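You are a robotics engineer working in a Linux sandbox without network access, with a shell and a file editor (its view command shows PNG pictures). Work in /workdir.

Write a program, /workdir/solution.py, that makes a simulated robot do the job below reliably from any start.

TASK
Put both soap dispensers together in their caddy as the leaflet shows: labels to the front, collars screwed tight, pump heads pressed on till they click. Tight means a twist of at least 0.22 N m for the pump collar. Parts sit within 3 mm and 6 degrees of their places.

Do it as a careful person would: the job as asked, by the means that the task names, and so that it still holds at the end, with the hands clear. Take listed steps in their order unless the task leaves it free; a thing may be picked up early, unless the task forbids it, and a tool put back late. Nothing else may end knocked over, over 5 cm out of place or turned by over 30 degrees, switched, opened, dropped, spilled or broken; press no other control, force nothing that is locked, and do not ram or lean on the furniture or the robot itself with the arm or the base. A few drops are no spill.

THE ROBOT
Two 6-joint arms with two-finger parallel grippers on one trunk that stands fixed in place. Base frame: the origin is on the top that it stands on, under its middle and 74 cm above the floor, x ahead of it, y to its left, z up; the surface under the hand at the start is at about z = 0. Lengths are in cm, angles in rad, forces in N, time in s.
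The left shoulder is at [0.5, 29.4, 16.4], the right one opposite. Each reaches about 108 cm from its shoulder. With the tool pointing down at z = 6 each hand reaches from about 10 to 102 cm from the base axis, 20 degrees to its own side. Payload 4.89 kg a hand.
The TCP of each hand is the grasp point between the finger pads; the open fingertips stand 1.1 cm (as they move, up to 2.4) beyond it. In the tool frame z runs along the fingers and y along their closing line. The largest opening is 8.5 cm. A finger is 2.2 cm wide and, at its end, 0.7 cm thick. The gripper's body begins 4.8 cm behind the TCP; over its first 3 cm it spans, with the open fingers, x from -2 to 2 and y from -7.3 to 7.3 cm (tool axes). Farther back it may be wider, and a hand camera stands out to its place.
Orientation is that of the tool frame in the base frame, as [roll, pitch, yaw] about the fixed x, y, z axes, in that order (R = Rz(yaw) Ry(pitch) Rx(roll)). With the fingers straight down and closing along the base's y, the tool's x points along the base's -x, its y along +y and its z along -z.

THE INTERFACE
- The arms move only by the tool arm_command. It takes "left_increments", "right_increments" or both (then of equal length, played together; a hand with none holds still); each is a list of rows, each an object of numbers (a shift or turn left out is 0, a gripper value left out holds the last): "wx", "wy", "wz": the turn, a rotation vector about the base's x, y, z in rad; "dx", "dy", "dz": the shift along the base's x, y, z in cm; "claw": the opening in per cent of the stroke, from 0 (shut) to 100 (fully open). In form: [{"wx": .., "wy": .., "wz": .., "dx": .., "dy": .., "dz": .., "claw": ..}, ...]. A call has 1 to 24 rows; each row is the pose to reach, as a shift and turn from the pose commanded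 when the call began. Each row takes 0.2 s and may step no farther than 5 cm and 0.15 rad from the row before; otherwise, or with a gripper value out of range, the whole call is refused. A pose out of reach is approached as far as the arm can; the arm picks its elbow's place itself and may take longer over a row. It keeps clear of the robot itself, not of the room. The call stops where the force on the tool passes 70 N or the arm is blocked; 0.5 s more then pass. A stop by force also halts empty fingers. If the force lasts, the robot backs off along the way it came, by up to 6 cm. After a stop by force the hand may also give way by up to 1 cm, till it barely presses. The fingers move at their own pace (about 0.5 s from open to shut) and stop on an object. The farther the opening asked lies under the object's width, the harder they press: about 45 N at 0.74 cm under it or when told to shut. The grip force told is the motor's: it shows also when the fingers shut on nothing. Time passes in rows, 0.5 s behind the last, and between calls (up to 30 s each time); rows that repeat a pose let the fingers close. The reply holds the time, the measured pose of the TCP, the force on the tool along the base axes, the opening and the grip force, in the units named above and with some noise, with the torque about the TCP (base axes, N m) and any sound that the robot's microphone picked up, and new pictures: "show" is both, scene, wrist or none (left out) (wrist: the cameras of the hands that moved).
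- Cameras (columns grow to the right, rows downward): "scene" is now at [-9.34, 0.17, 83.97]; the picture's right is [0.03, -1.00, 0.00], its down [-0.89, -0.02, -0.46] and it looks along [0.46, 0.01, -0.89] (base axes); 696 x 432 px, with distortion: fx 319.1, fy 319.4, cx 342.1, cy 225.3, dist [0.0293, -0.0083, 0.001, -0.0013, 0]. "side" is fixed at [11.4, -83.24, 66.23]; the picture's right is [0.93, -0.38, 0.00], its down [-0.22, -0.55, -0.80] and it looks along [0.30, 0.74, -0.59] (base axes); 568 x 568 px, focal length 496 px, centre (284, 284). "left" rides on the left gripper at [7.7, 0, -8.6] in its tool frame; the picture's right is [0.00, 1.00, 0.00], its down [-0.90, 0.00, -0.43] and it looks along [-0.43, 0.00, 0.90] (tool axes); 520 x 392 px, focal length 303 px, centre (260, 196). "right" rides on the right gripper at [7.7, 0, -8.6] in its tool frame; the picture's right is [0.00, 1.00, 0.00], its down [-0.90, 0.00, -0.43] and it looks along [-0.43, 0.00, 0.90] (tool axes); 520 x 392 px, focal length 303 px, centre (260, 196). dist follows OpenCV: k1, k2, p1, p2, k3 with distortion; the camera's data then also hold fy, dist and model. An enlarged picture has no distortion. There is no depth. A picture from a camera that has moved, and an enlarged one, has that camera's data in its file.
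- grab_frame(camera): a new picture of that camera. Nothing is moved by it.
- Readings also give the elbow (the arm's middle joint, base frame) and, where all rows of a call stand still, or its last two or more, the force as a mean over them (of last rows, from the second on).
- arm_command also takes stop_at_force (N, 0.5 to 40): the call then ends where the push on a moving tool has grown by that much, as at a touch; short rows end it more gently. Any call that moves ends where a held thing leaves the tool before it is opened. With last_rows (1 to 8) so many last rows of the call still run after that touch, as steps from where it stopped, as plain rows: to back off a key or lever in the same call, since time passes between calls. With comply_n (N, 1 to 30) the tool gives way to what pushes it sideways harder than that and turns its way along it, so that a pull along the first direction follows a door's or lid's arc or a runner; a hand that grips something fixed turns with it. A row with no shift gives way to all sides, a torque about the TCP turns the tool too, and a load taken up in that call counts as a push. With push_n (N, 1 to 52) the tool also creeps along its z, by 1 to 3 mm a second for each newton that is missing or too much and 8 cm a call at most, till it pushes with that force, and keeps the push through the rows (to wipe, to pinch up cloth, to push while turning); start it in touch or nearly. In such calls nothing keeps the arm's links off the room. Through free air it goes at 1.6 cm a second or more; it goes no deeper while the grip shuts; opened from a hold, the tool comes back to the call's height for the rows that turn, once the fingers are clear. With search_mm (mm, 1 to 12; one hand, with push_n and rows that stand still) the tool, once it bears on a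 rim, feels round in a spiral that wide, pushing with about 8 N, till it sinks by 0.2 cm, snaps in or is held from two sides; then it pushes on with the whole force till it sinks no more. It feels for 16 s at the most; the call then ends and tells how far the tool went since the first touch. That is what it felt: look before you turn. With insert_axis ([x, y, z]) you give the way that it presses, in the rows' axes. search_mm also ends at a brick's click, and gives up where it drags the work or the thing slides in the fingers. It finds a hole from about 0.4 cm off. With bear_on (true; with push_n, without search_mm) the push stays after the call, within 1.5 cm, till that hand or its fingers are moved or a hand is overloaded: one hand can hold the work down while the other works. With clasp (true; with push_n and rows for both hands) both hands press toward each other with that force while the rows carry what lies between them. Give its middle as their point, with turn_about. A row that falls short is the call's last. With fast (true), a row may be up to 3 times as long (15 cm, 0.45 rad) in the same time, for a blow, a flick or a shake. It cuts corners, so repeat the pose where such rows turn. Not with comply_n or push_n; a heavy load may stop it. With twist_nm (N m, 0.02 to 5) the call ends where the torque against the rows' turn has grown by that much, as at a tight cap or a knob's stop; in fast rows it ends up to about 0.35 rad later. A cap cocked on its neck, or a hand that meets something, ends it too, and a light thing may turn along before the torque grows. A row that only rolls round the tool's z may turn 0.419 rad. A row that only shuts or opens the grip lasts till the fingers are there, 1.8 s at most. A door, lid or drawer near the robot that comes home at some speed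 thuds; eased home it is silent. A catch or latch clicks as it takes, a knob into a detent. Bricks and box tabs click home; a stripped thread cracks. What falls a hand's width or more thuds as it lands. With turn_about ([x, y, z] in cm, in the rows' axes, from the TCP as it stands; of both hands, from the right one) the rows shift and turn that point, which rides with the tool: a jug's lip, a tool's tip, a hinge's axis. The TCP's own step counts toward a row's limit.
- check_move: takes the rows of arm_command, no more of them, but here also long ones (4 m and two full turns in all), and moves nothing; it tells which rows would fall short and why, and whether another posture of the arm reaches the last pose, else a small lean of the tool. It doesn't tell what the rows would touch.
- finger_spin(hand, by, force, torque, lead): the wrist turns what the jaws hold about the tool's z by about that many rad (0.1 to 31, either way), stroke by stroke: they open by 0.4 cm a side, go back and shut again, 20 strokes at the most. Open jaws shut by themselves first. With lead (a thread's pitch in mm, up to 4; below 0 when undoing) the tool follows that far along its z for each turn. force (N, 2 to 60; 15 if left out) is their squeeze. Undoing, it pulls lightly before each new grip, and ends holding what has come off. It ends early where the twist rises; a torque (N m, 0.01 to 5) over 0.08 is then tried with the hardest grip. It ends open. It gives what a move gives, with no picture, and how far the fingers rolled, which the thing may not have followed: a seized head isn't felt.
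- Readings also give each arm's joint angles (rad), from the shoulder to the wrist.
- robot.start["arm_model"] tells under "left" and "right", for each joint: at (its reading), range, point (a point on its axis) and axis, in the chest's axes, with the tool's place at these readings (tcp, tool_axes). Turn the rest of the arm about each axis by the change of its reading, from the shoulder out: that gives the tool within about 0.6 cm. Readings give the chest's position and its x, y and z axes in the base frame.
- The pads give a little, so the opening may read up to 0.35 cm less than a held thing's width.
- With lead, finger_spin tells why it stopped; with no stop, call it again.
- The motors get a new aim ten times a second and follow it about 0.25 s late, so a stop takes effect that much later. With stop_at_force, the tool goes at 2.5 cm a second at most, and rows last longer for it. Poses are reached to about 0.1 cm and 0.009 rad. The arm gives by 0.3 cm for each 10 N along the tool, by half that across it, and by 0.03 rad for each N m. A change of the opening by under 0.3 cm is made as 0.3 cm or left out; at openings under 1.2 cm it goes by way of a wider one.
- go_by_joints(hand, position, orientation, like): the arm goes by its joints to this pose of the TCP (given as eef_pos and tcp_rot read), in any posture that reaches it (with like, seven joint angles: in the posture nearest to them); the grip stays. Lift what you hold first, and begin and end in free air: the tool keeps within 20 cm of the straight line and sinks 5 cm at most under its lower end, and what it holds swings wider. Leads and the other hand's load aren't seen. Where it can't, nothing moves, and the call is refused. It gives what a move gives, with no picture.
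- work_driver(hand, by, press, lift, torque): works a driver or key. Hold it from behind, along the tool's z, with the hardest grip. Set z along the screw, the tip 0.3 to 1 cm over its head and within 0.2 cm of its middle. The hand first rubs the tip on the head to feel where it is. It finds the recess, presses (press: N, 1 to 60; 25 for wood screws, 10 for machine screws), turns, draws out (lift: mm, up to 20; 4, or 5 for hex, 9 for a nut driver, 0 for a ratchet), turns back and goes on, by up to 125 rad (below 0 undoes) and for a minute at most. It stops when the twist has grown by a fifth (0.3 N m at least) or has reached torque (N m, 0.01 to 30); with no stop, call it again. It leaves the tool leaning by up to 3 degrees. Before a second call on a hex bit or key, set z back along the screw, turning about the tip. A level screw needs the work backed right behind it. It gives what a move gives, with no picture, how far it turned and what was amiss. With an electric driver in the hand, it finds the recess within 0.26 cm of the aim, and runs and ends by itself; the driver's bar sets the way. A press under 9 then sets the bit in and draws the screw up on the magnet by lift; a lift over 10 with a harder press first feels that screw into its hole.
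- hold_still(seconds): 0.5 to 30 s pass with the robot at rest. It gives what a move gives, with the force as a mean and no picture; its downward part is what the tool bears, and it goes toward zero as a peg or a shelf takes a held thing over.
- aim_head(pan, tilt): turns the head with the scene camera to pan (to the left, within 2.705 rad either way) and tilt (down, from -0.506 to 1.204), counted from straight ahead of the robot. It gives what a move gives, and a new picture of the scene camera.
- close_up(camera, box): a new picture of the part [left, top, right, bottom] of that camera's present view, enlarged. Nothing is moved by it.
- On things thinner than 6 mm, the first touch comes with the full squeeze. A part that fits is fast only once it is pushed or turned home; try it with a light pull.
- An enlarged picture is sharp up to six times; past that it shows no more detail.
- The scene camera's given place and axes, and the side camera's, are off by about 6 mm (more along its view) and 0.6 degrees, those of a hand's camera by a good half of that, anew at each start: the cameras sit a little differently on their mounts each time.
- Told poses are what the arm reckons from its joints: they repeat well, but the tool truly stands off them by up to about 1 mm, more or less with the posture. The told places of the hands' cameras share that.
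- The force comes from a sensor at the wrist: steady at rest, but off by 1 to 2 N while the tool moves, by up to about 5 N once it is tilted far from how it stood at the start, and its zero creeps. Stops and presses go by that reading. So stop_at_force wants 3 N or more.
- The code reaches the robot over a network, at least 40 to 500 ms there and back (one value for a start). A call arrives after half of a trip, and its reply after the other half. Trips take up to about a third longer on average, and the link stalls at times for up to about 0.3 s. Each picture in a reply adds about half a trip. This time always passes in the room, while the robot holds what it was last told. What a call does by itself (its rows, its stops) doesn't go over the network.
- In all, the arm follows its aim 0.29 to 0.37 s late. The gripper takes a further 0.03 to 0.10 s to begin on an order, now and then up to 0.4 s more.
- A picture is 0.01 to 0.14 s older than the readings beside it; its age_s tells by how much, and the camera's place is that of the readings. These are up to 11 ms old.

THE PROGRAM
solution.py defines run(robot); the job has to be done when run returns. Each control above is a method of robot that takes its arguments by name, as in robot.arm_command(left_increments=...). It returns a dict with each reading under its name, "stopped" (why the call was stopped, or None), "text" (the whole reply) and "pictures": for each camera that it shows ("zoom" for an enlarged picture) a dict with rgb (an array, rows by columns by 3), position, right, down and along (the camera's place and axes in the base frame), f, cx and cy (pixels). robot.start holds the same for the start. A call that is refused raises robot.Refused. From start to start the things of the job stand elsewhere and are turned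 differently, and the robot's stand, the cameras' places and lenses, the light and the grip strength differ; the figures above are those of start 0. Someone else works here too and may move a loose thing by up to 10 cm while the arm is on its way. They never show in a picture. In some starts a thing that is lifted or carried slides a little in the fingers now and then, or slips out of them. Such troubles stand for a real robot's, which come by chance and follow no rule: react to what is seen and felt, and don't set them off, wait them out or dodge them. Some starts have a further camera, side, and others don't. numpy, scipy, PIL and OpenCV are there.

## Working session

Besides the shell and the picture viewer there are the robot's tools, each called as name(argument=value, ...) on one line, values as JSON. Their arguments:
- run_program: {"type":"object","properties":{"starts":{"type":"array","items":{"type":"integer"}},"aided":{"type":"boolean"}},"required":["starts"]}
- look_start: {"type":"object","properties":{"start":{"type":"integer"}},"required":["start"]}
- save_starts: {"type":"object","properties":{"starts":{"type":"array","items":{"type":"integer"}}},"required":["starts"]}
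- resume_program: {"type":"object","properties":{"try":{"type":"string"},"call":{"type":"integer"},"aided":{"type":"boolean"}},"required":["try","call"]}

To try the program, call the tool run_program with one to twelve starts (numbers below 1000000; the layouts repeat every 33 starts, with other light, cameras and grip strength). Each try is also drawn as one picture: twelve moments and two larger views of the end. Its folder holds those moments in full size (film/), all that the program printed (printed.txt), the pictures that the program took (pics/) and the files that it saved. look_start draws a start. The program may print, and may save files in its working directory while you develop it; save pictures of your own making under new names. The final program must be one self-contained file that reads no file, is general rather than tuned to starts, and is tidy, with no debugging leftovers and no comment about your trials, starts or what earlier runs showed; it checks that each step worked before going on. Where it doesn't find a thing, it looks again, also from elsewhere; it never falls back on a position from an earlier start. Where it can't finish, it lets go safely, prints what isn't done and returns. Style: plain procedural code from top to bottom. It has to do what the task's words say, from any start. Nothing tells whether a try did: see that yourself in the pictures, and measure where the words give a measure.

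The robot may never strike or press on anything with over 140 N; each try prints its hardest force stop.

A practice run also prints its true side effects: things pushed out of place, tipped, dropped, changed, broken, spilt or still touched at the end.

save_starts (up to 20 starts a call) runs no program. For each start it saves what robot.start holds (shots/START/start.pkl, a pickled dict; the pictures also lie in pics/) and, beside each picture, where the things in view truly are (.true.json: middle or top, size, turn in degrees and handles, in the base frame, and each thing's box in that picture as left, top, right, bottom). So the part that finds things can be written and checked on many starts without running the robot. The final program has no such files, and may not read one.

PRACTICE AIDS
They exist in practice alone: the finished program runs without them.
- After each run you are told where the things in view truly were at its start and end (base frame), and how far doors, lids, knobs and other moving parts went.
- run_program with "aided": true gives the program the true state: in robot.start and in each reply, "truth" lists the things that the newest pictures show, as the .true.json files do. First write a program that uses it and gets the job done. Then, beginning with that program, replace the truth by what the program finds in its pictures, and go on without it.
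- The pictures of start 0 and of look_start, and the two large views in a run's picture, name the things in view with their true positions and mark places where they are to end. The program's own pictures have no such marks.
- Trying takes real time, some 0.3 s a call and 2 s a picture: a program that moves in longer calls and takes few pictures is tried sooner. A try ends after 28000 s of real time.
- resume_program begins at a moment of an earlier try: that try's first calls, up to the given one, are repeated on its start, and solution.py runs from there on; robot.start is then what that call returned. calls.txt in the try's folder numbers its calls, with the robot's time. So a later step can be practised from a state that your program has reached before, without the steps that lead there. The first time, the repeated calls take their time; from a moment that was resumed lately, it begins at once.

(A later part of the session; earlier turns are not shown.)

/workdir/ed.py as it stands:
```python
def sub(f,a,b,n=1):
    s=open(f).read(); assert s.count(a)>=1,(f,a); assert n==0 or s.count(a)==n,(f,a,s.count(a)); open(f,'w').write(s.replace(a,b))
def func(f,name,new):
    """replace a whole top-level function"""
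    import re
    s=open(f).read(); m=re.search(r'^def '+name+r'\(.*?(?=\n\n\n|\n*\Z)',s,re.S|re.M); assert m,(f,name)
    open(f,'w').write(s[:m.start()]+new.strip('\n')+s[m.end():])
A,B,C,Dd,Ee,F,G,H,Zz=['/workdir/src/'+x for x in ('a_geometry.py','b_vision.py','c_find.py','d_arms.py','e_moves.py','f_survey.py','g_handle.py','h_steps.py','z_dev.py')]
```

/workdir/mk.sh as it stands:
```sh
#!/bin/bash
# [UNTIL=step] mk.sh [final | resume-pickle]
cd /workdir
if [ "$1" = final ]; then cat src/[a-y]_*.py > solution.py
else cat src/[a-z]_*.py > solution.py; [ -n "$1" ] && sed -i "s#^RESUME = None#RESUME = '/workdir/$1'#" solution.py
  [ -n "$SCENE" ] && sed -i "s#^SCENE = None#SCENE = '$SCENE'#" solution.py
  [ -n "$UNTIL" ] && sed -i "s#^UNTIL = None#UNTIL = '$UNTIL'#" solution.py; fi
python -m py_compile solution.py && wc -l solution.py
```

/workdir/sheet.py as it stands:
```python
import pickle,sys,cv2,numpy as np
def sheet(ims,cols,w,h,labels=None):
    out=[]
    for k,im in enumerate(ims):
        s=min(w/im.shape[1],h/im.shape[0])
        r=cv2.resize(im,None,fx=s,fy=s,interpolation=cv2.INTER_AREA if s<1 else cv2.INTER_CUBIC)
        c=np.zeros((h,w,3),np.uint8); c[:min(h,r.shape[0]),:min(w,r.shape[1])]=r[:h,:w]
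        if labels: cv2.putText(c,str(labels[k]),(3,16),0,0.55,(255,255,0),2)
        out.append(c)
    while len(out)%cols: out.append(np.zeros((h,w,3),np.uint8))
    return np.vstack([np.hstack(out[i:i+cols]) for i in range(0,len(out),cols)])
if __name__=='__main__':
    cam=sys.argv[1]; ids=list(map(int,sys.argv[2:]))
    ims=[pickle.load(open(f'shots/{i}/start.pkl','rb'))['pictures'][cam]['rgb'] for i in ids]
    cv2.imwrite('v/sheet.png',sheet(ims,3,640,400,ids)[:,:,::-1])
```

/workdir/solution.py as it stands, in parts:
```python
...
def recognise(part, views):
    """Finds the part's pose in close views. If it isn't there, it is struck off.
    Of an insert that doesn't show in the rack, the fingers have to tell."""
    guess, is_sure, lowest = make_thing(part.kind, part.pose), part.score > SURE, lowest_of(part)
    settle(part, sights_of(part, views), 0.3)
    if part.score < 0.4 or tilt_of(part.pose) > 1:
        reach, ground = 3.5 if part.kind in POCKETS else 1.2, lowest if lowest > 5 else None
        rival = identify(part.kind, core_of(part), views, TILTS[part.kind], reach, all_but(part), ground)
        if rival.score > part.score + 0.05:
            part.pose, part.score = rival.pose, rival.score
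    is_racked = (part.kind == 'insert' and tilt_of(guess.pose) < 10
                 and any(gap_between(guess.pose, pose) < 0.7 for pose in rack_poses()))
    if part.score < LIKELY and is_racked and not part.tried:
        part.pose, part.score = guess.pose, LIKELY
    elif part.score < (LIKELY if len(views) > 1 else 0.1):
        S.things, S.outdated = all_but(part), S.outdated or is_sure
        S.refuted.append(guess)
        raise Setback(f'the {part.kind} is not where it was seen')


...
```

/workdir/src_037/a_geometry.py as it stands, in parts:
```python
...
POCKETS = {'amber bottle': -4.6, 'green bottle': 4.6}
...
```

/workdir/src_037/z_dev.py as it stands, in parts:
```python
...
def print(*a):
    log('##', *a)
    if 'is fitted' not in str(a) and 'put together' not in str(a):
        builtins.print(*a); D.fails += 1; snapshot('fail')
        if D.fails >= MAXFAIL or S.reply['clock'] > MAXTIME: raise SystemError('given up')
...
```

```bash
cd /workdir; cat > pp.py <<'E'
"""pp.py run t0 t1 [cols] : the program's pictures between two robot times"""
import sys,glob,cv2; sys.path.insert(0,'/workdir')
from sheet import sheet
def pics(run):
    calls=[l.split() for l in open(f'runs/{run}/calls.txt')]
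    pc=[(int(c[0]),float(c[1])) for c in calls if c[-1] in('close_up','grab_frame')]
    fs=[f for f in sorted(glob.glob(f'runs/{run}/pics/*.png'),key=lambda f:int(f.split('/')[-1].split('_')[0])) if not f.split('/')[-1].startswith('000')]
    return list(zip(pc,fs))
sel=[]; a=sys.argv[1:]
while len(a)>=3:
    run,t0,t1=a[:3]; a=a[3:]
    sel+=[(f'{run[-3:]} c{c} {t:.0f}s',f) for (c,t),f in pics(run) if float(t0)<=t<=float(t1)]
cols=int(a[0]) if a else 4; w=1560//cols
ims=[(255*(cv2.imread(f)[::-1,::-1]/255.)**0.7).astype('u1') for _,f in sel]
cv2.imwrite('/workdir/v/a.png',sheet(ims,cols,w,int(w*392/520),[l for l,_ in sel])); print(len(sel))
E
python pp.py 038_start483 715 720 038_start483 790 793 038_start483 830 840 038_start484 253 256 038_start484 277 280 038_start484 317 320 038_start484 358 361 038_start484 778 790 4; cp v/a.png v/b.png; python pp.py 038_start486 552 555 038_start486 705 800 5
```

```text
8
14
```

View /workdir/v/b.png

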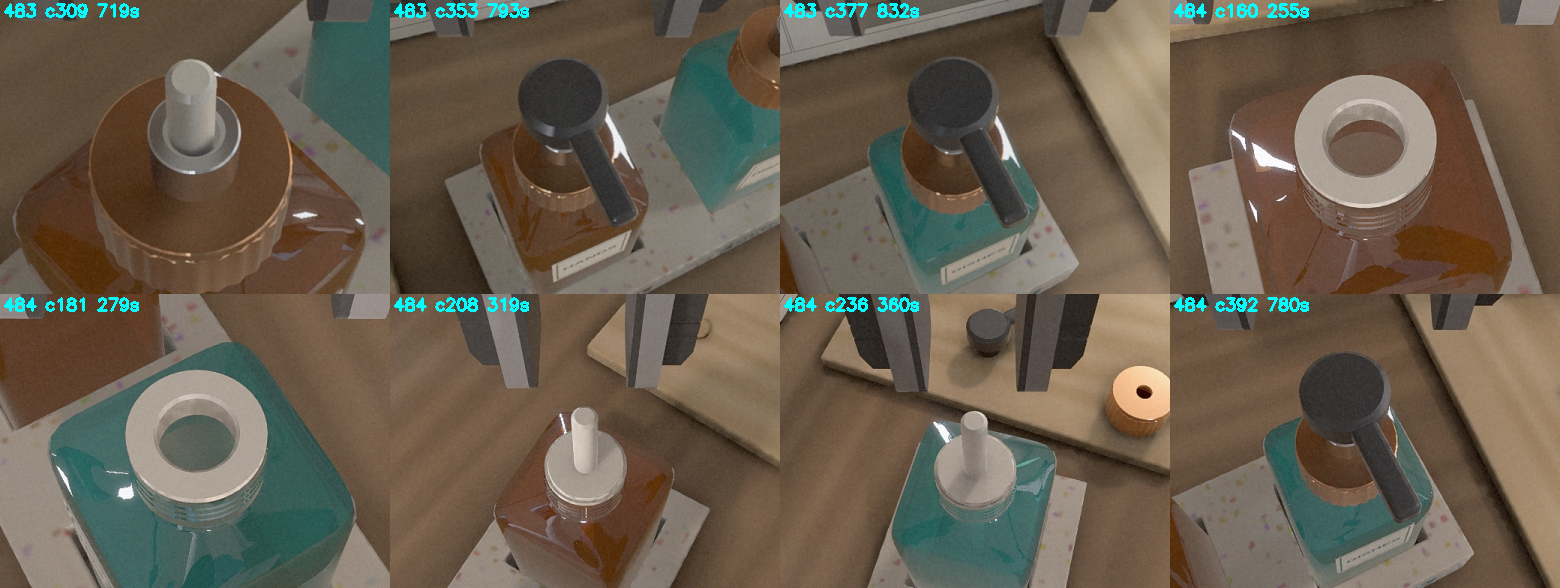

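View /workdir/v/a.png

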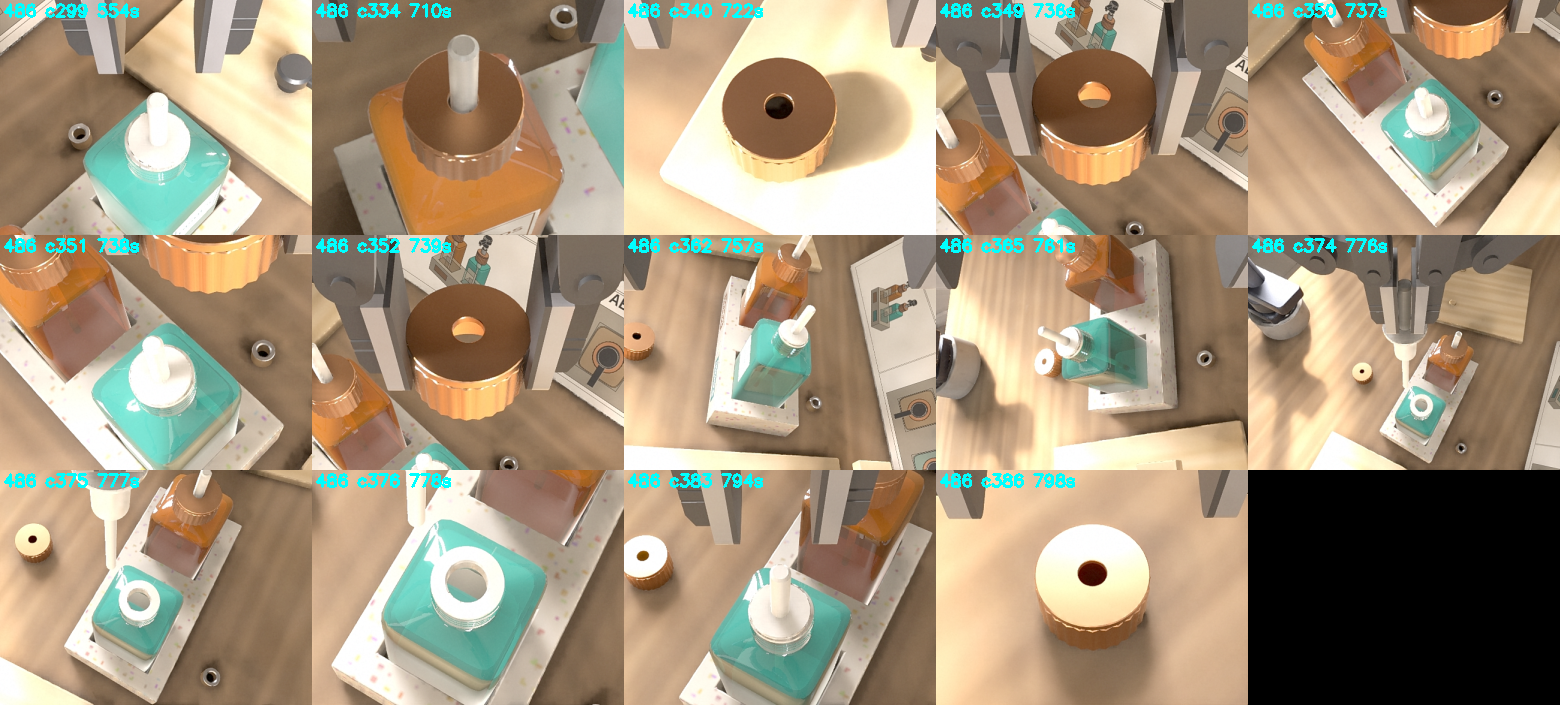

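```bash
cd /workdir; python - <<'E'
import re
s=open('pp.py').read()
s=s.replace("if float(t0)<=t<=float(t1)]","if float(t0)<=t<=float(t1) and ('zoom' in f or len(sys.argv[0])>99)]")
open('pp.py','w').write(s)
E
python pp.py 038_start482 900 1345 7; cp v/a.png v/b.png;  python pp.py 038_start485 730 790 038_start475 155 250 6
```

```text
26
18
```

View /workdir/v/b.png

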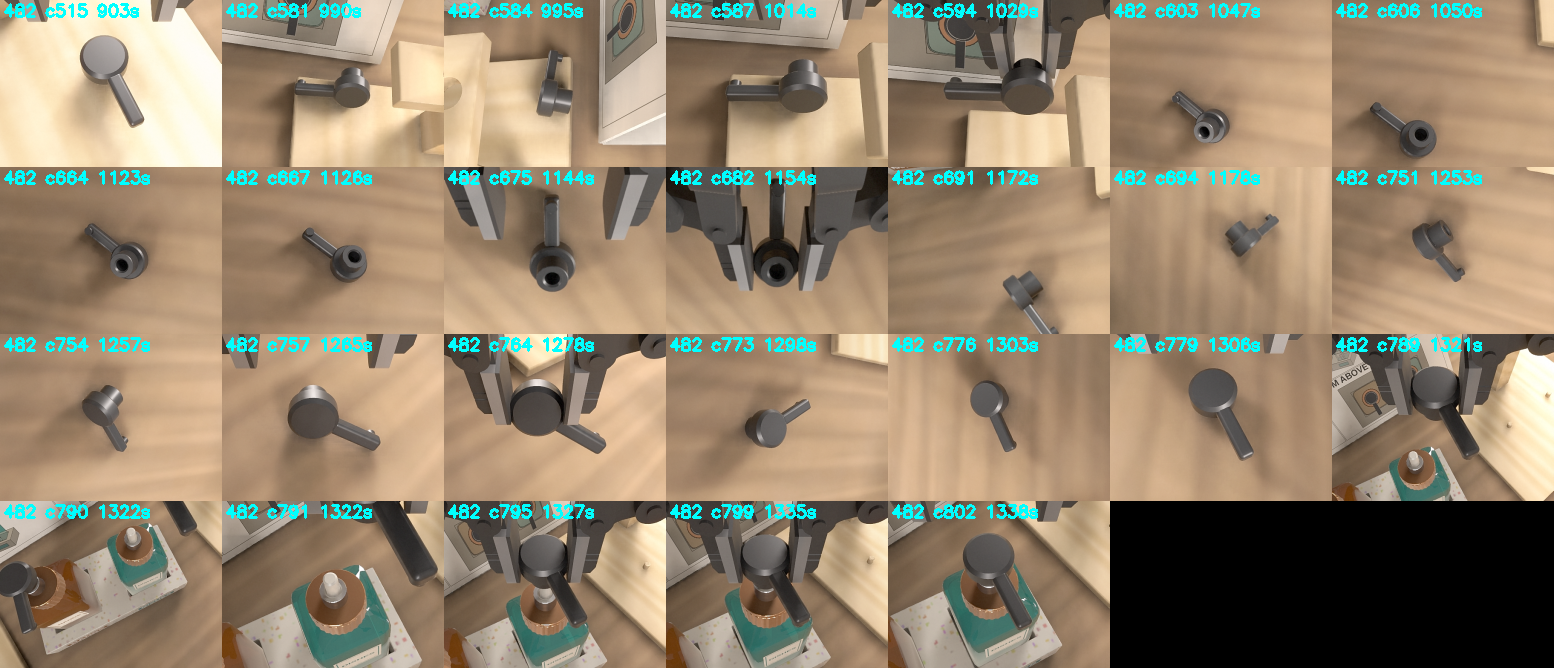

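View /workdir/v/a.png

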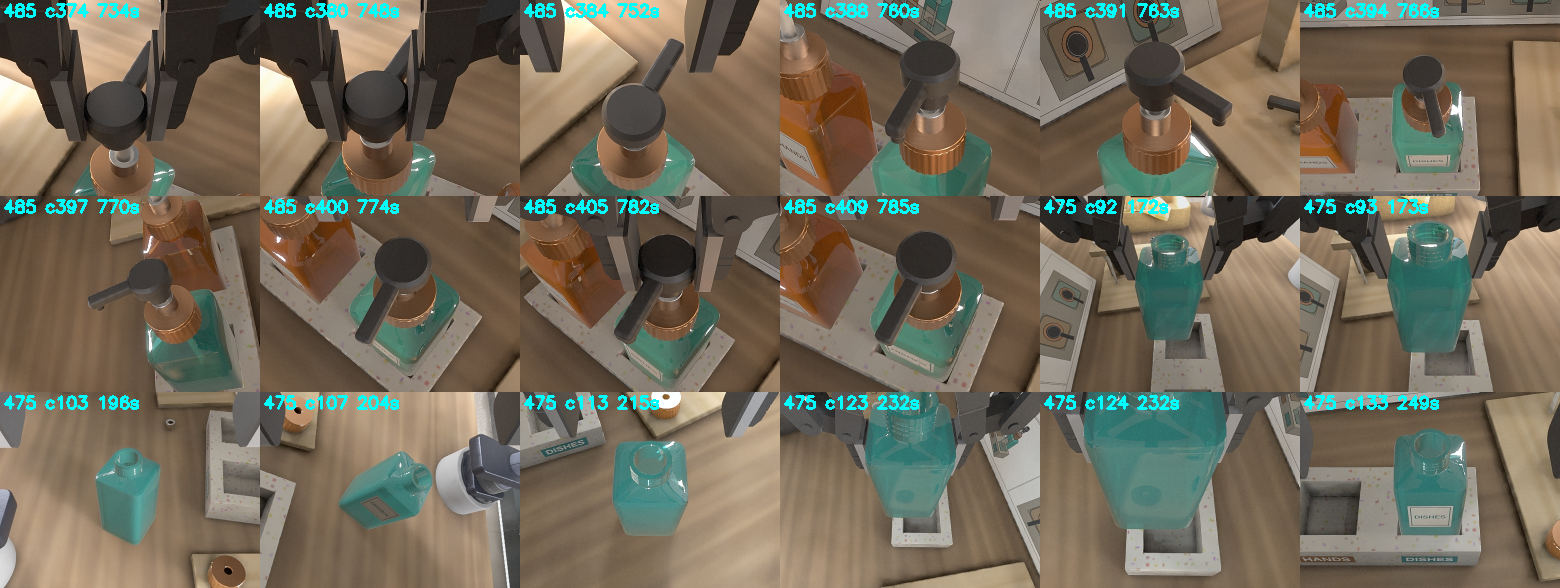

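```bash
cd /workdir; cp -r src src_038; cp solution.py final_038.py; grep -n "def make_thing" -A6 src/a_geometry.py; python - <<'E'
from ed import *
sub(G,"""        reach, ground = 3.5 if part.kind in POCKETS else 1.2, lowest if lowest > 5 else None
""","""        may_have_rolled = part.kind in POCKETS or part.hand
        reach, ground = 3.5 if may_have_rolled else 1.2, lowest if lowest > 5 else None
""")
E
./mk.sh
```

```text
230:def make_thing(kind, pose):
231-    return SimpleNamespace(kind=kind, shape=SHAPES[kind], pose=pose, score=0.0, tried=[], clicked=False)
232-
233-
234-def middle_of(thing):
235-    return apply(thing.pose, thing.shape.middle)
236-
2055 solution.py
```

```bash
cd /workdir; python - <<'E'
from ed import *
sub(A,"pose=pose, score=0.0, tried=[], clicked=False)","pose=pose, score=0.0, tried=[], hand=None, clicked=False)")
E
./mk.sh; awk 'length>120' src/[a-h]*.py | head
```

```text
2055 solution.py
```

run_program(starts=[491,492,493,494,495,496,497,498,499,501,502,503], aided=true)

```text
start 491: the program ran to its end; ended at 895 s after 468 calls; force stops 0; side effects: none; picture: runs/039_start491/film.png
truly, at the start (base frame, cm): soap caddy middle [36.2, -2.1, 1.8], turned -78.0 degrees; hand soap bottle middle [40.6, 30.9, 6.7], turned -93.0 degrees; neck seal middle [33.9, 41.3, 0.4], turned 38.0 degrees; pump insert middle [43.5, -20.5, 8.1], turned -90.0 degrees; stem sleeve middle [15.4, -3.1, 0.6], turned -60.0 degrees; dish soap bottle middle [19.5, 11.9, 5.7], turned -56.0 degrees; neck seal middle [18.4, 22.7, 0.4], turned -46.0 degrees; pump insert middle [43.5, -29.5, 8.1], turned -90.0 degrees; stem sleeve middle [46.6, -40.4, 0.6], turned 3.0 degrees; pump collar middle [28.0, -17.0, 2.0], turned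 -90.0 degrees; pump head middle [34.7, -20.5, 2.1], turned -90.0 degrees; pump collar middle [28.0, -33.0, 2.0], turned -90.0 degrees; pump head middle [34.7, -29.5, 2.1], turned -90.0 degrees; leaflet middle [59.0, -2.3, 13.3], turned -90.0 degrees; bottle board middle [35.0, 24.0, 0.7], turned -90.0 degrees; napkin middle [37.3, -53.3, 2.7], its own corners [[41.1, -53.1, 0.6], [45.0, -59.4, 2.5], [28.7, -66.2, 0.7], [29.4, -41.4, 4.4]], 36% lying open
truly, at the end (base frame, cm): soap caddy middle [36.2, -2.1, 1.8], turned -78.0 degrees; hand soap bottle middle [35.2, 2.4, 6.5], turned -80.0 degrees; neck seal middle [35.2, 2.4, 11.9], turned -15.0 degrees; pump insert middle [35.2, 2.4, 9.0], turned -61.0 degrees; stem sleeve middle [37.3, -6.5, 13.4], turned -101.0 degrees; dish soap bottle middle [37.3, -6.6, 6.5], turned -78.0 degrees; neck seal middle [37.3, -6.5, 11.9], turned -77.0 degrees; pump insert middle [37.3, -6.5, 9.0], turned -44.0 degrees; stem sleeve middle [35.2, 2.4, 13.4], turned 60.0 degrees; pump collar middle [35.2, 2.4, 11.8], turned -85.0 degrees; pump head middle [35.9, -6.8, 15.6], turned -79.0 degrees; pump collar middle [37.3, -6.6, 11.8], turned -81.0 degrees; pump head middle [33.9, 2.1, 15.7], turned -79.0 degrees; napkin middle [37.3, -53.3, 2.7], its own corners [[41.1, -53.1, 0.6], [45.0, -59.4, 2.5], [28.7, -66.2, 0.7], [29.4, -41.4, 4.4]], 36% lying open; linen basket middle [37.0, -55.5, 3.3], turned -90.0 degrees
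213 s: the fingers missed the seal
268 s: the seal is not where it was seen

start 492: the program ran to its end; ended at 849 s after 410 calls; force stops 0; side effects: none; picture: runs/039_start492/film.png
truly, at the start (base frame, cm): soap caddy middle [36.0, 5.3, 1.8], turned -65.0 degrees; hand soap bottle middle [19.2, 29.1, 5.7], turned 1.0 degrees; neck seal middle [22.9, 11.9, 0.4], turned 150.0 degrees; pump insert middle [43.5, -15.5, 8.1], turned -90.0 degrees; stem sleeve middle [39.7, -28.7, 1.6], turned 56.0 degrees; dish soap bottle middle [44.6, 40.7, 6.3], turned 136.0 degrees; neck seal middle [40.8, 23.1, 1.4], turned 88.0 degrees; pump insert middle [43.5, -24.5, 8.1], turned -90.0 degrees; stem sleeve middle [37.5, -7.8, 0.6], turned 35.0 degrees; pump collar middle [28.0, -12.0, 2.0], turned -90.0 degrees; pump head middle [34.6, -15.5, 2.1], turned -90.0 degrees; pump collar middle [26.9, -29.6, 2.0], turned -64.0 degrees; pump head middle [34.6, -24.5, 2.1], turned -90.0 degrees; leaflet middle [58.7, 5.1, 13.3], turned -88.0 degrees; bottle board middle [35.5, 28.8, 0.7], turned -90.0 degrees; napkin middle [37.2, -48.3, 2.7], its own corners [[41.1, -48.1, 0.6], [45.0, -54.4, 2.5], [28.7, -61.2, 0.7], [29.4, -36.4, 4.4]], 36% lying open
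truly, at the end (base frame, cm): soap caddy middle [36.0, 5.3, 1.8], turned -65.0 degrees; hand soap bottle middle [34.1, 9.6, 6.5], turned -65.0 degrees; neck seal middle [38.0, 1.1, 11.9], turned 153.0 degrees; pump insert middle [34.1, 9.6, 9.0], turned -82.0 degrees; stem sleeve middle [37.9, 1.1, 13.4], turned 98.0 degrees; dish soap bottle middle [37.9, 1.1, 6.5], turned -67.0 degrees; neck seal middle [34.1, 9.6, 11.9], turned 69.0 degrees; pump insert middle [37.9, 1.1, 9.0], turned -61.0 degrees; stem sleeve middle [34.2, 9.6, 13.4], turned 48.0 degrees; pump collar middle [34.1, 9.6, 11.8], turned -96.0 degrees; pump head middle [32.9, 9.1, 15.6], turned -68.0 degrees; pump collar middle [37.9, 1.1, 11.8], turned -46.0 degrees; pump head middle [36.7, 0.5, 15.6], turned -66.0 degrees; napkin middle [37.2, -48.3, 2.7], its own corners [[41.1, -48.1, 0.6], [45.0, -54.4, 2.5], [28.7, -61.2, 0.7], [29.4, -36.4, 4.4]], 36% lying open; linen basket middle [37.0, -50.5, 3.3], turned -90.0 degrees

start 493: the program ran to its end; ended at 823 s after 373 calls; force stops 0; side effects: none; picture: runs/039_start493/film.png
truly, at the start (base frame, cm): soap caddy middle [33.4, 5.6, 1.8], turned -92.0 degrees; hand soap bottle middle [41.2, 35.5, 6.7], turned -74.0 degrees; neck seal middle [42.5, 12.1, 0.4], turned -40.0 degrees; pump insert middle [42.6, -16.3, 8.1], turned -97.0 degrees; stem sleeve middle [45.8, -1.1, 0.6], turned 96.0 degrees; dish soap bottle middle [20.5, 22.9, 5.7], turned -163.0 degrees; neck seal middle [40.4, 20.3, 1.4], turned 22.0 degrees; pump insert middle [41.6, -25.2, 8.1], turned -97.0 degrees; stem sleeve middle [24.7, -3.2, 0.6], turned 46.0 degrees; pump collar middle [27.6, -11.1, 2.0], turned -97.0 degrees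; pump head middle [33.9, -15.3, 2.1], turned -97.0 degrees; pump collar middle [25.8, -27.0, 2.0], turned -97.0 degrees; pump head middle [32.8, -24.2, 2.1], turned -97.0 degrees; leaflet middle [58.4, 5.1, 13.3], turned -89.0 degrees; bottle board middle [35.0, 29.0, 0.7], turned -90.0 degrees; pump board middle [34.7, -19.9, 5.7], turned -97.0 degrees
truly, at the end (base frame, cm): soap caddy middle [33.4, 5.6, 1.8], turned -92.0 degrees; hand soap bottle middle [33.6, 10.2, 6.5], turned -94.0 degrees; neck seal middle [33.5, 10.2, 11.9], turned -43.0 degrees; pump insert middle [33.6, 10.2, 9.0], turned -73.0 degrees; stem sleeve middle [33.2, 1.1, 13.4], turned 120.0 degrees; dish soap bottle middle [33.3, 1.0, 6.5], turned -93.0 degrees; neck seal middle [33.2, 1.0, 11.9], turned -9.0 degrees; pump insert middle [33.3, 1.1, 9.0], turned -54.0 degrees; stem sleeve middle [33.6, 10.2, 13.4], turned 45.0 degrees; pump collar middle [33.3, 1.0, 11.8], turned -99.0 degrees; pump head middle [31.9, 1.1, 15.7], turned -93.0 degrees; pump collar middle [33.6, 10.2, 11.8], turned -179.0 degrees; pump head middle [32.2, 10.3, 15.7], turned -93.0 degrees; napkin middle [37.3, -48.3, 2.7], its own corners [[41.1, -48.1, 0.6], [45.0, -54.4, 2.5], [28.7, -61.2, 0.7], [29.4, -36.4, 4.4]], 36% lying open; linen basket middle [37.0, -50.5, 3.3], turned -90.0 degrees

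start 494: the program ran to its end; ended at 910 s after 421 calls; force stops 0; side effects: none; picture: runs/039_start494/film.png
truly, at the start (base frame, cm): soap caddy middle [34.4, 15.8, 1.8], turned -90.0 degrees; hand soap bottle middle [23.1, 25.1, 5.7], turned 81.0 degrees; neck seal middle [31.8, 45.5, 1.4], turned 8.0 degrees; pump insert middle [43.5, -5.5, 8.1], turned -90.0 degrees; stem sleeve middle [32.2, -0.6, 1.6], turned 133.0 degrees; dish soap bottle middle [19.1, 57.1, 2.7], turned -65.0 degrees; neck seal middle [43.1, 51.3, 1.0], turned 100.0 degrees; pump insert middle [43.5, -14.5, 8.1], turned -90.0 degrees; stem sleeve middle [25.4, 13.6, 0.6], turned -139.0 degrees; pump collar middle [28.0, -2.0, 2.0], turned -90.0 degrees; pump head middle [34.6, -5.5, 2.1], turned -90.0 degrees; pump collar middle [26.5, -19.7, 2.0], turned 1.0 degrees; pump head middle [34.6, -14.5, 2.1], turned -90.0 degrees; pump board middle [36.0, -10.0, 5.7], turned -90.0 degrees; leaflet middle [60.8, 14.0, 13.3], turned -101.0 degrees; bottle board middle [33.9, 41.1, 0.7], turned -82.0 degrees
truly, at the end (base frame, cm): soap caddy middle [34.1, 16.0, 1.8], turned -91.0 degrees; hand soap bottle middle [34.2, 20.6, 6.5], turned -93.0 degrees; neck seal middle [34.2, 20.6, 11.9], turned -55.0 degrees; pump insert middle [34.0, 11.4, 9.0], turned -87.0 degrees; stem sleeve middle [34.0, 11.5, 13.4], turned 149.0 degrees; dish soap bottle middle [34.0, 11.4, 6.5], turned -93.0 degrees; neck seal middle [34.0, 11.4, 11.9], turned 41.0 degrees; pump insert middle [34.2, 20.6, 9.0], turned -65.0 degrees; stem sleeve middle [34.2, 20.6, 13.4], turned -137.0 degrees; pump collar middle [34.2, 20.6, 11.8], turned -103.0 degrees; pump head middle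 [32.7, 11.5, 15.7], turned -93.0 degrees; pump collar middle [34.0, 11.4, 11.8], turned 9.0 degrees; pump head middle [32.8, 20.7, 15.7], turned -92.0 degrees; napkin middle [37.2, -38.3, 2.7], its own corners [[41.1, -38.1, 0.6], [45.0, -44.4, 2.5], [28.7, -51.2, 0.7], [29.4, -26.4, 4.4]], 36% lying open; linen basket middle [37.0, -40.5, 3.3], turned -90.0 degrees; bottle board middle [33.9, 41.1, 0.7], turned -82.0 degrees

start 495: the program ran to its end; ended at 837 s after 403 calls; force stops 0; side effects: none; picture: runs/039_start495/film.png
truly, at the start (base frame, cm): soap caddy middle [31.6, -1.8, 1.8], turned -76.0 degrees; hand soap bottle middle [26.4, 8.6, 5.3], turned 103.0 degrees; neck seal middle [30.4, 34.0, 1.4], turned -135.0 degrees; pump insert middle [43.5, -20.5, 8.1], turned -90.0 degrees; stem sleeve middle [17.2, 4.9, 0.6], turned -58.0 degrees; dish soap bottle middle [43.7, 41.1, 6.1], turned -130.0 degrees; neck seal middle [26.9, 24.2, 1.4], turned 69.0 degrees; pump insert middle [43.5, -29.5, 8.1], turned -90.0 degrees; stem sleeve middle [20.8, -25.7, 0.6], turned 8.0 degrees; pump collar middle [28.0, -17.0, 2.0], turned -90.0 degrees; pump head middle [34.7, -20.5, 2.1], turned -90.0 degrees; pump collar middle [28.0, -33.0, 2.0], turned -90.0 degrees; pump head middle [34.7, -29.5, 2.1], turned -90.0 degrees; leaflet middle [58.3, 0.0, 13.3], turned -93.0 degrees; bottle board middle [33.6, 26.8, 0.7], turned -82.0 degrees; pump board middle [36.0, -25.0, 5.7], turned -90.0 degrees
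truly, at the end (base frame, cm): soap caddy middle [31.6, -1.8, 1.8], turned -77.0 degrees; hand soap bottle middle [30.6, 2.7, 6.5], turned -79.0 degrees; neck seal middle [30.5, 2.7, 11.9], turned 175.0 degrees; pump insert middle [32.7, -6.2, 9.0], turned -77.0 degrees; stem sleeve middle [30.5, 2.7, 13.4], turned -78.0 degrees; dish soap bottle middle [32.7, -6.2, 6.5], turned -79.0 degrees; neck seal middle [32.7, -6.2, 11.9], turned 41.0 degrees; pump insert middle [30.6, 2.7, 9.0], turned -40.0 degrees; stem sleeve middle [32.7, -6.2, 13.4], turned 1.0 degrees; pump collar middle [32.7, -6.2, 11.8], turned -99.0 degrees; pump head middle [29.2, 2.4, 15.7], turned -78.0 degrees; pump collar middle [30.6, 2.7, 11.8], turned -84.0 degrees; pump head middle [31.4, -6.5, 15.6], turned -78.0 degrees; napkin middle [37.3, -53.3, 2.7], its own corners [[41.1, -53.1, 0.6], [45.0, -59.4, 2.5], [28.7, -66.2, 0.7], [29.4, -41.4, 4.4]], 36% lying open; linen basket middle [37.0, -55.5, 3.3], turned -90.0 degrees

start 496: the program ran to its end; ended at 1088 s after 467 calls; force stops 0; side effects: none; picture: runs/039_start496/film.png
truly, at the start (base frame, cm): soap caddy middle [34.0, 10.0, 1.8], turned -90.0 degrees; hand soap bottle middle [19.6, 5.2, 5.7], turned -55.0 degrees; neck seal middle [43.2, 38.1, 0.9], turned 110.0 degrees; pump insert middle [43.5, -10.5, 8.1], turned -90.0 degrees; stem sleeve middle [20.1, -2.7, 0.6], turned 57.0 degrees; dish soap bottle middle [34.3, 25.9, 6.7], turned -7.0 degrees; neck seal middle [44.6, 14.6, 0.4], turned 87.0 degrees; pump insert middle [43.5, -19.5, 8.1], turned -90.0 degrees; stem sleeve middle [33.0, -2.4, 0.6], turned -60.0 degrees; pump collar middle [28.0, -7.0, 2.0], turned -90.0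 degrees; pump head middle [34.6, -10.5, 2.1], turned -90.0 degrees; pump collar middle [26.8, -22.2, 2.0], turned -109.0 degrees; pump head middle [34.6, -19.5, 2.1], turned -90.0 degrees; leaflet middle [59.8, 8.0, 13.3], turned -93.0 degrees; pump board middle [36.0, -15.0, 5.7], turned -90.0 degrees; bottle board middle [32.4, 32.3, 0.7], turned -91.0 degrees
truly, at the end (base frame, cm): soap caddy middle [34.0, 10.0, 1.8], turned -90.0 degrees; hand soap bottle middle [34.0, 14.6, 6.5], turned -92.0 degrees; neck seal middle [33.9, 5.4, 11.9], turned 133.0 degrees; pump insert middle [34.0, 5.4, 9.0], turned -88.0 degrees; stem sleeve middle [34.0, 5.4, 13.4], turned 49.0 degrees; dish soap bottle middle [34.0, 5.4, 6.5], turned -92.0 degrees; neck seal middle [34.0, 14.6, 11.9], turned 86.0 degrees; pump insert middle [34.1, 14.6, 9.0], turned -82.0 degrees; stem sleeve middle [34.0, 14.6, 13.4], turned -45.0 degrees; pump collar middle [34.0, 14.6, 11.8], turned 44.0 degrees; pump head middle [32.6, 5.4, 15.7], turned -92.0 degrees; pump collar middle [34.0, 5.4, 11.8], turned -90.0 degrees; pump head middle [32.7, 14.6, 15.6], turned -91.0 degrees; napkin middle [37.2, -43.3, 2.7], its own corners [[41.1, -43.1, 0.6], [45.0, -49.4, 2.5], [28.7, -56.2, 0.7], [29.4, -31.4, 4.4]], 36% lying open; linen basket middle [37.0, -45.5, 3.3], turned -90.0 degrees; bottle board middle [32.4, 32.3, 0.7], turned -91.0 degrees
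317 s: the seal slipped out of the fingers

start 497: the program ran to its end; ended at 839 s after 380 calls; force stops 0; side effects: none; picture: runs/039_start497/film.png
truly, at the start (base frame, cm): soap caddy middle [34.0, 10.0, 1.8], turned -90.0 degrees; hand soap bottle middle [40.4, 51.0, 6.1], turned 62.0 degrees; neck seal middle [20.1, 31.5, 0.4], turned 143.0 degrees; pump insert middle [43.5, -10.5, 8.1], turned -90.0 degrees; stem sleeve middle [24.6, 5.2, 0.6], turned -50.0 degrees; dish soap bottle middle [21.3, 19.1, 5.7], turned 124.0 degrees; neck seal middle [44.1, 6.8, 0.4], turned 46.0 degrees; pump insert middle [43.5, -19.5, 8.1], turned -90.0 degrees; stem sleeve middle [20.8, 3.8, 0.6], turned 33.0 degrees; pump collar middle [28.0, -7.0, 2.0], turned -90.0 degrees; pump head middle [34.7, -10.5, 2.1], turned -90.0 degrees; pump collar middle [29.3, -24.4, 2.0], turned 6.0 degrees; pump head middle [34.7, -19.5, 2.1], turned -90.0 degrees; leaflet middle [60.8, 7.7, 13.3], turned -81.0 degrees; napkin middle [37.3, -43.3, 2.7], its own corners [[41.1, -43.1, 0.6], [45.0, -49.4, 2.5], [28.7, -56.2, 0.7], [29.4, -31.4, 4.4]], 36% lying open; pump board middle [36.0, -15.0, 5.7], turned -90.0 degrees
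truly, at the end (base frame, cm): soap caddy middle [34.0, 10.0, 1.8], turned -91.0 degrees; hand soap bottle middle [34.1, 14.6, 6.5], turned -93.0 degrees; pump insert middle [34.1, 14.6, 9.0], turned -63.0 degrees; stem sleeve middle [34.2, 14.7, 13.4], turned -47.0 degrees; dish soap bottle middle [34.0, 5.4, 6.5], turned -93.0 degrees; neck seal middle [34.1, 14.6, 11.9], turned 57.0 degrees; pump insert middle [34.0, 5.4, 9.0], turned -65.0 degrees; stem sleeve middle [34.0, 5.4, 13.4], turned 14.0 degrees; pump collar middle [34.0, 5.4, 11.8], turned -110.0 degrees; pump head middle [32.7, 5.4, 15.7], turned -92.0 degrees; pump collar middle [34.1, 14.6, 11.8], turned 32.0 degrees; pump head middle [32.8, 14.7, 15.7], turned -92.0 degrees; napkin middle [37.3, -43.3, 2.7], its own corners [[41.1, -43.1, 0.6], [45.0, -49.4, 2.5], [28.7, -56.2, 0.7], [29.4, -31.4, 4.4]], 36% lying open; linen basket middle [37.0, -45.5, 3.3], turned -90.0 degrees

start 498: the program ran to its end; ended at 805 s after 401 calls; force stops 0; side effects: none; picture: runs/039_start498/film.png
truly, at the start (base frame, cm): soap caddy middle [35.5, 14.4, 1.8], turned -102.0 degrees; hand soap bottle middle [19.9, 40.8, 5.7], turned -94.0 degrees; neck seal middle [23.3, 22.6, 0.4], turned 36.0 degrees; pump insert middle [42.5, -5.6, 8.1], turned -91.0 degrees; stem sleeve middle [24.2, 17.1, 0.6], turned -30.0 degrees; dish soap bottle middle [33.0, 32.6, 6.7], turned 76.0 degrees; neck seal middle [22.8, 7.6, 0.4], turned 170.0 degrees; pump insert middle [42.2, -14.6, 8.1], turned -91.0 degrees; stem sleeve middle [26.3, -25.5, 0.6], turned 177.0 degrees; pump collar middle [27.0, -1.7, 2.0], turned -91.0 degrees; pump head middle [33.6, -5.4, 2.1], turned -91.0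 degrees; pump collar middle [26.7, -17.7, 2.0], turned -91.0 degrees; pump head middle [33.4, -14.4, 2.1], turned -91.0 degrees; leaflet middle [58.0, 13.6, 13.3], turned -91.0 degrees; bottle board middle [33.1, 38.9, 0.7], turned -104.0 degrees; napkin middle [37.2, -38.3, 2.7], its own corners [[41.1, -38.1, 0.6], [45.0, -44.4, 2.5], [28.7, -51.2, 0.7], [29.4, -26.4, 4.4]], 36% lying open
truly, at the end (base frame, cm): soap caddy middle [35.5, 14.4, 1.8], turned -102.0 degrees; hand soap bottle middle [36.6, 18.9, 6.5], turned -103.0 degrees; neck seal middle [34.5, 9.9, 11.9], turned 21.0 degrees; pump insert middle [36.6, 18.9, 9.0], turned -70.0 degrees; stem sleeve middle [34.5, 9.9, 13.4], turned -33.0 degrees; dish soap bottle middle [34.6, 9.9, 6.5], turned -104.0 degrees; neck seal middle [36.5, 18.9, 11.9], turned -162.0 degrees; pump insert middle [34.5, 9.9, 9.0], turned -79.0 degrees; stem sleeve middle [36.7, 18.9, 13.4], turned -128.0 degrees; pump collar middle [34.6, 9.9, 11.8], turned -90.0 degrees; pump head middle [33.2, 10.2, 15.7], turned -103.0 degrees; pump collar middle [36.6, 18.9, 11.8], turned -92.0 degrees; pump head middle [35.3, 19.2, 15.7], turned -103.0 degrees; bottle board middle [33.1, 38.9, 0.7], turned -104.0 degrees

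start 499: the program ran to its end; ended at 1018 s after 476 calls; force stops 0; side effects: none; picture: runs/039_start499/film.png
truly, at the start (base frame, cm): soap caddy middle [34.5, -2.6, 1.8], turned -90.0 degrees; hand soap bottle middle [21.7, 28.4, 5.7], turned 177.0 degrees; neck seal middle [25.0, 15.0, 0.9], turned 147.0 degrees; pump insert middle [43.5, -20.5, 8.1], turned -90.0 degrees; stem sleeve middle [37.2, -15.0, 1.6], turned -20.0 degrees; dish soap bottle middle [38.5, 31.8, 6.7], turned -51.0 degrees; neck seal middle [39.2, 23.8, 1.4], turned -169.0 degrees; pump insert middle [43.5, -29.5, 8.1], turned -90.0 degrees; stem sleeve middle [45.3, -3.2, 0.6], turned 5.0 degrees; pump collar middle [26.9, -16.1, 2.0], turned 42.0 degrees; pump head middle [34.6, -20.5, 2.1], turned -90.0 degrees; pump collar middle [28.0, -33.0, 2.0], turned -90.0 degrees; pump head middle [34.6, -29.5, 2.1], turned -90.0 degrees; leaflet middle [59.4, -1.1, 13.3], turned -85.0 degrees; napkin middle [37.2, -53.3, 2.7], its own corners [[41.1, -53.1, 0.6], [45.0, -59.4, 2.5], [28.7, -66.2, 0.7], [29.4, -41.4, 4.4]], 36% lying open; linen basket middle [37.0, -55.5, 3.3], turned -90.0 degrees
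truly, at the end (base frame, cm): soap caddy middle [34.6, -2.6, 1.8], turned -91.0 degrees; hand soap bottle middle [34.7, 2.1, 6.5], turned -93.0 degrees; neck seal middle [34.5, -7.2, 11.9], turned 151.0 degrees; pump insert middle [34.5, -7.1, 9.0], turned -80.0 degrees; stem sleeve middle [34.6, -7.1, 13.4], turned -3.0 degrees; dish soap bottle middle [34.5, -7.1, 6.5], turned -93.0 degrees; neck seal middle [34.7, 2.0, 11.9], turned 172.0 degrees; pump insert middle [34.7, 2.0, 9.0], turned -44.0 degrees; stem sleeve middle [34.7, 2.0, 13.4], turned 20.0 degrees; pump collar middle [34.5, -7.1, 11.8], turned 20.0 degrees; pump head middle [33.3, 2.1, 15.7], turned -93.0 degrees; pump collar middle [34.7, 2.1, 11.8], turned 149.0 degrees; pump head middle [33.2, -7.1, 15.6], turned -92.0 degrees; napkin middle [37.2, -53.3, 2.7], its own corners [[41.1, -53.1, 0.6], [45.0, -59.4, 2.5], [28.7, -66.2, 0.7], [29.4, -41.4, 4.4]], 36% lying open; linen basket middle [37.0, -55.5, 3.3], turned -90.0 degrees
278 s: the fingers missed the seal
288 s: the seal is not where it was seen

start 501: the program ran to its end; ended at 912 s after 469 calls; force stops 0; side effects: none; picture: runs/039_start501/film.png
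truly, at the start (base frame, cm): soap caddy middle [35.1, 19.9, 1.8], turned -89.0 degrees; hand soap bottle middle [24.6, 15.8, 5.7], turned 69.0 degrees; neck seal middle [45.8, 52.2, 0.9], turned -143.0 degrees; pump insert middle [41.3, 0.9, 8.1], turned -89.0 degrees; stem sleeve middle [25.8, -8.4, 1.6], turned -72.0 degrees; dish soap bottle middle [36.9, 52.6, 6.7], turned 31.0 degrees; neck seal middle [18.4, 24.0, 0.4], turned -68.0 degrees; pump insert middle [41.5, -8.1, 8.1], turned -89.0 degrees; stem sleeve middle [37.7, 3.9, 1.6], turned -67.0 degrees; pump collar middle [25.7, 4.1, 2.0], turned -89.0 degrees; pump head middle [32.4, 0.7, 2.1], turned -89.0 degrees; pump collar middle [25.2, -12.9, 2.0], turned 171.0 degrees; pump head middle [32.6, -8.3, 2.1], turned -89.0 degrees; leaflet middle [57.3, 20.7, 13.3], turned -89.0 degrees; bottle board middle [35.0, 44.0, 0.7], turned -90.0 degrees; pump board middle [33.9, -3.8, 5.7], turned -89.0 degrees
truly, at the end (base frame, cm): soap caddy middle [35.1, 19.8, 1.8], turned -98.0 degrees; hand soap bottle middle [35.7, 24.4, 6.5], turned -99.0 degrees; neck seal middle [35.7, 24.4, 11.9], turned 170.0 degrees; pump insert middle [34.5, 15.3, 9.0], turned -87.0 degrees; stem sleeve middle [34.5, 15.3, 13.4], turned -58.0 degrees; dish soap bottle middle [34.5, 15.3, 6.5], turned -98.0 degrees; neck seal middle [34.5, 15.3, 11.9], turned -79.0 degrees; pump insert middle [35.7, 24.4, 9.0], turned -62.0 degrees; stem sleeve middle [35.7, 24.4, 13.4], turned 28.0 degrees; pump collar middle [35.7, 24.4, 11.8], turned 135.0 degrees; pump head middle [33.2, 15.5, 15.6], turned -99.0 degrees; pump collar middle [34.5, 15.3, 11.8], turned 160.0 degrees; pump head middle [34.4, 24.6, 15.7], turned -98.0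 degrees; napkin middle [37.2, -33.3, 2.7], its own corners [[41.1, -33.1, 0.6], [45.0, -39.4, 2.5], [28.7, -46.2, 0.7], [29.4, -21.4, 4.4]], 36% lying open; linen basket middle [37.0, -35.5, 3.3], turned -90.0 degrees
234 s: the fingers missed the seal
304 s: the seal is not where it was seen

start 502: the program ran to its end; ended at 837 s after 422 calls; force stops 0; side effects: none; picture: runs/039_start502/film.png
truly, at the start (base frame, cm): soap caddy middle [36.3, 10.5, 1.8], turned -74.0 degrees; hand soap bottle middle [22.8, 16.1, 5.7], turned 125.0 degrees; neck seal middle [39.9, 36.3, 1.4], turned -15.0 degrees; pump insert middle [43.5, -10.5, 8.1], turned -90.0 degrees; stem sleeve middle [22.1, -7.1, 0.6], turned -106.0 degrees; dish soap bottle middle [42.9, 46.1, 5.7], turned 137.0 degrees; neck seal middle [20.2, 25.8, 0.4], turned 103.0 degrees; pump insert middle [43.5, -19.5, 8.1], turned -90.0 degrees; stem sleeve middle [23.0, 5.9, 0.6], turned -84.0 degrees; pump collar middle [28.0, -7.0, 2.0], turned -90.0 degrees; pump head middle [35.0, -11.6, 2.1], turned 98.0 degrees; pump collar middle [28.0, -23.0, 2.0], turned -90.0 degrees; pump head middle [34.6, -19.5, 2.1], turned -90.0 degrees; leaflet middle [58.1, 10.6, 13.3], turned -89.0 degrees; pump board middle [36.0, -15.0, 5.7], turned -90.0 degrees; bottle board middle [35.3, 32.6, 0.7], turned -92.0 degrees
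truly, at the end (base frame, cm): soap caddy middle [36.1, 10.6, 1.8], turned -75.0 degrees; hand soap bottle middle [34.9, 15.0, 6.5], turned -77.0 degrees; neck seal middle [34.9, 15.0, 11.9], turned -61.0 degrees; pump insert middle [37.2, 6.1, 9.0], turned -72.0 degrees; stem sleeve middle [34.8, 15.0, 13.4], turned -106.0 degrees; dish soap bottle middle [37.3, 6.2, 6.5], turned -76.0 degrees; pump insert middle [34.8, 15.0, 9.0], turned -62.0 degrees; stem sleeve middle [37.2, 6.1, 13.4], turned -88.0 degrees; pump collar middle [34.9, 15.0, 11.8], turned -119.0 degrees; pump head middle [33.5, 14.6, 15.6], turned -75.0 degrees; pump collar middle [37.3, 6.2, 11.8], turned -83.0 degrees; pump head middle [35.9, 5.8, 15.7], turned -77.0 degrees; napkin middle [37.2, -43.3, 2.7], its own corners [[41.1, -43.1, 0.6], [45.0, -49.4, 2.5], [28.7, -56.2, 0.7], [29.4, -31.4, 4.4]], 36% lying open; linen basket middle [37.0, -45.5, 3.3], turned -90.0 degrees
142 s: the amber bottle has slid too far in the fingers

start 503: the program ran to its end; ended at 828 s after 471 calls; force stops 0; side effects: none; picture: runs/039_start503/film.png
truly, at the start (base frame, cm): soap caddy middle [35.6, 9.3, 1.8], turned -72.0 degrees; hand soap bottle middle [15.2, 27.6, 2.7], turned -91.0 degrees; neck seal middle [16.9, 13.9, 0.4], turned -179.0 degrees; pump insert middle [43.5, -10.5, 8.1], turned -90.0 degrees; stem sleeve middle [50.7, -14.3, 0.6], turned -161.0 degrees; dish soap bottle middle [20.6, 43.0, 5.7], turned -73.0 degrees; neck seal middle [24.8, 3.1, 0.4], turned 137.0 degrees; pump insert middle [43.5, -19.5, 8.1], turned -90.0 degrees; stem sleeve middle [39.5, -9.0, 1.6], turned 179.0 degrees; pump collar middle [28.0, -7.0, 2.0], turned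 -90.0 degrees; pump head middle [34.6, -10.5, 2.1], turned -90.0 degrees; pump collar middle [28.0, -23.0, 2.0], turned -90.0 degrees; pump head middle [34.6, -19.5, 2.1], turned -90.0 degrees; leaflet middle [57.0, 10.0, 13.3], turned -90.0 degrees; bottle board middle [33.6, 32.4, 0.7], turned -93.0 degrees; pump board middle [36.0, -15.0, 5.7], turned -90.0 degrees
truly, at the end (base frame, cm): soap caddy middle [35.6, 9.3, 1.8], turned -72.0 degrees; hand soap bottle middle [34.2, 13.7, 6.5], turned -75.0 degrees; neck seal middle [34.2, 13.7, 11.9], turned -166.0 degrees; pump insert middle [34.2, 13.7, 9.0], turned -86.0 degrees; stem sleeve middle [50.7, -14.3, 0.6], turned -161.0 degrees; dish soap bottle middle [37.1, 5.0, 6.5], turned -72.0 degrees; neck seal middle [37.1, 4.9, 11.9], turned 154.0 degrees; pump insert middle [37.1, 5.0, 9.0], turned -78.0 degrees; stem sleeve middle [39.5, -9.0, 1.6], turned 179.0 degrees; pump collar middle [34.2, 13.7, 11.8], turned -85.0 degrees; pump head middle [34.7, -10.5, 2.1], turned -90.0 degrees; pump collar middle [24.1, 6.0, 1.0], turned -69.0 degrees; pump head middle [34.7, -19.5, 2.1], turned -90.0 degrees; leaflet middle [57.0, 10.0, 13.3], turned -90.0 degrees; pump board middle [36.0, -15.0, 5.7], turned -90.0 degrees; napkin middle [37.2, -43.3, 2.7], its own corners [[41.1, -43.1, 0.6], [45.0, -49.4, 2.5], [28.7, -56.2, 0.7], [29.4, -31.4, 4.4]], 36% lying open
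699 s: the insert no longer shows on its seat
723 s: the insert is not where it was seen
817 s: the fingers missed the insert
828 s: the insert is not where it was seen
```

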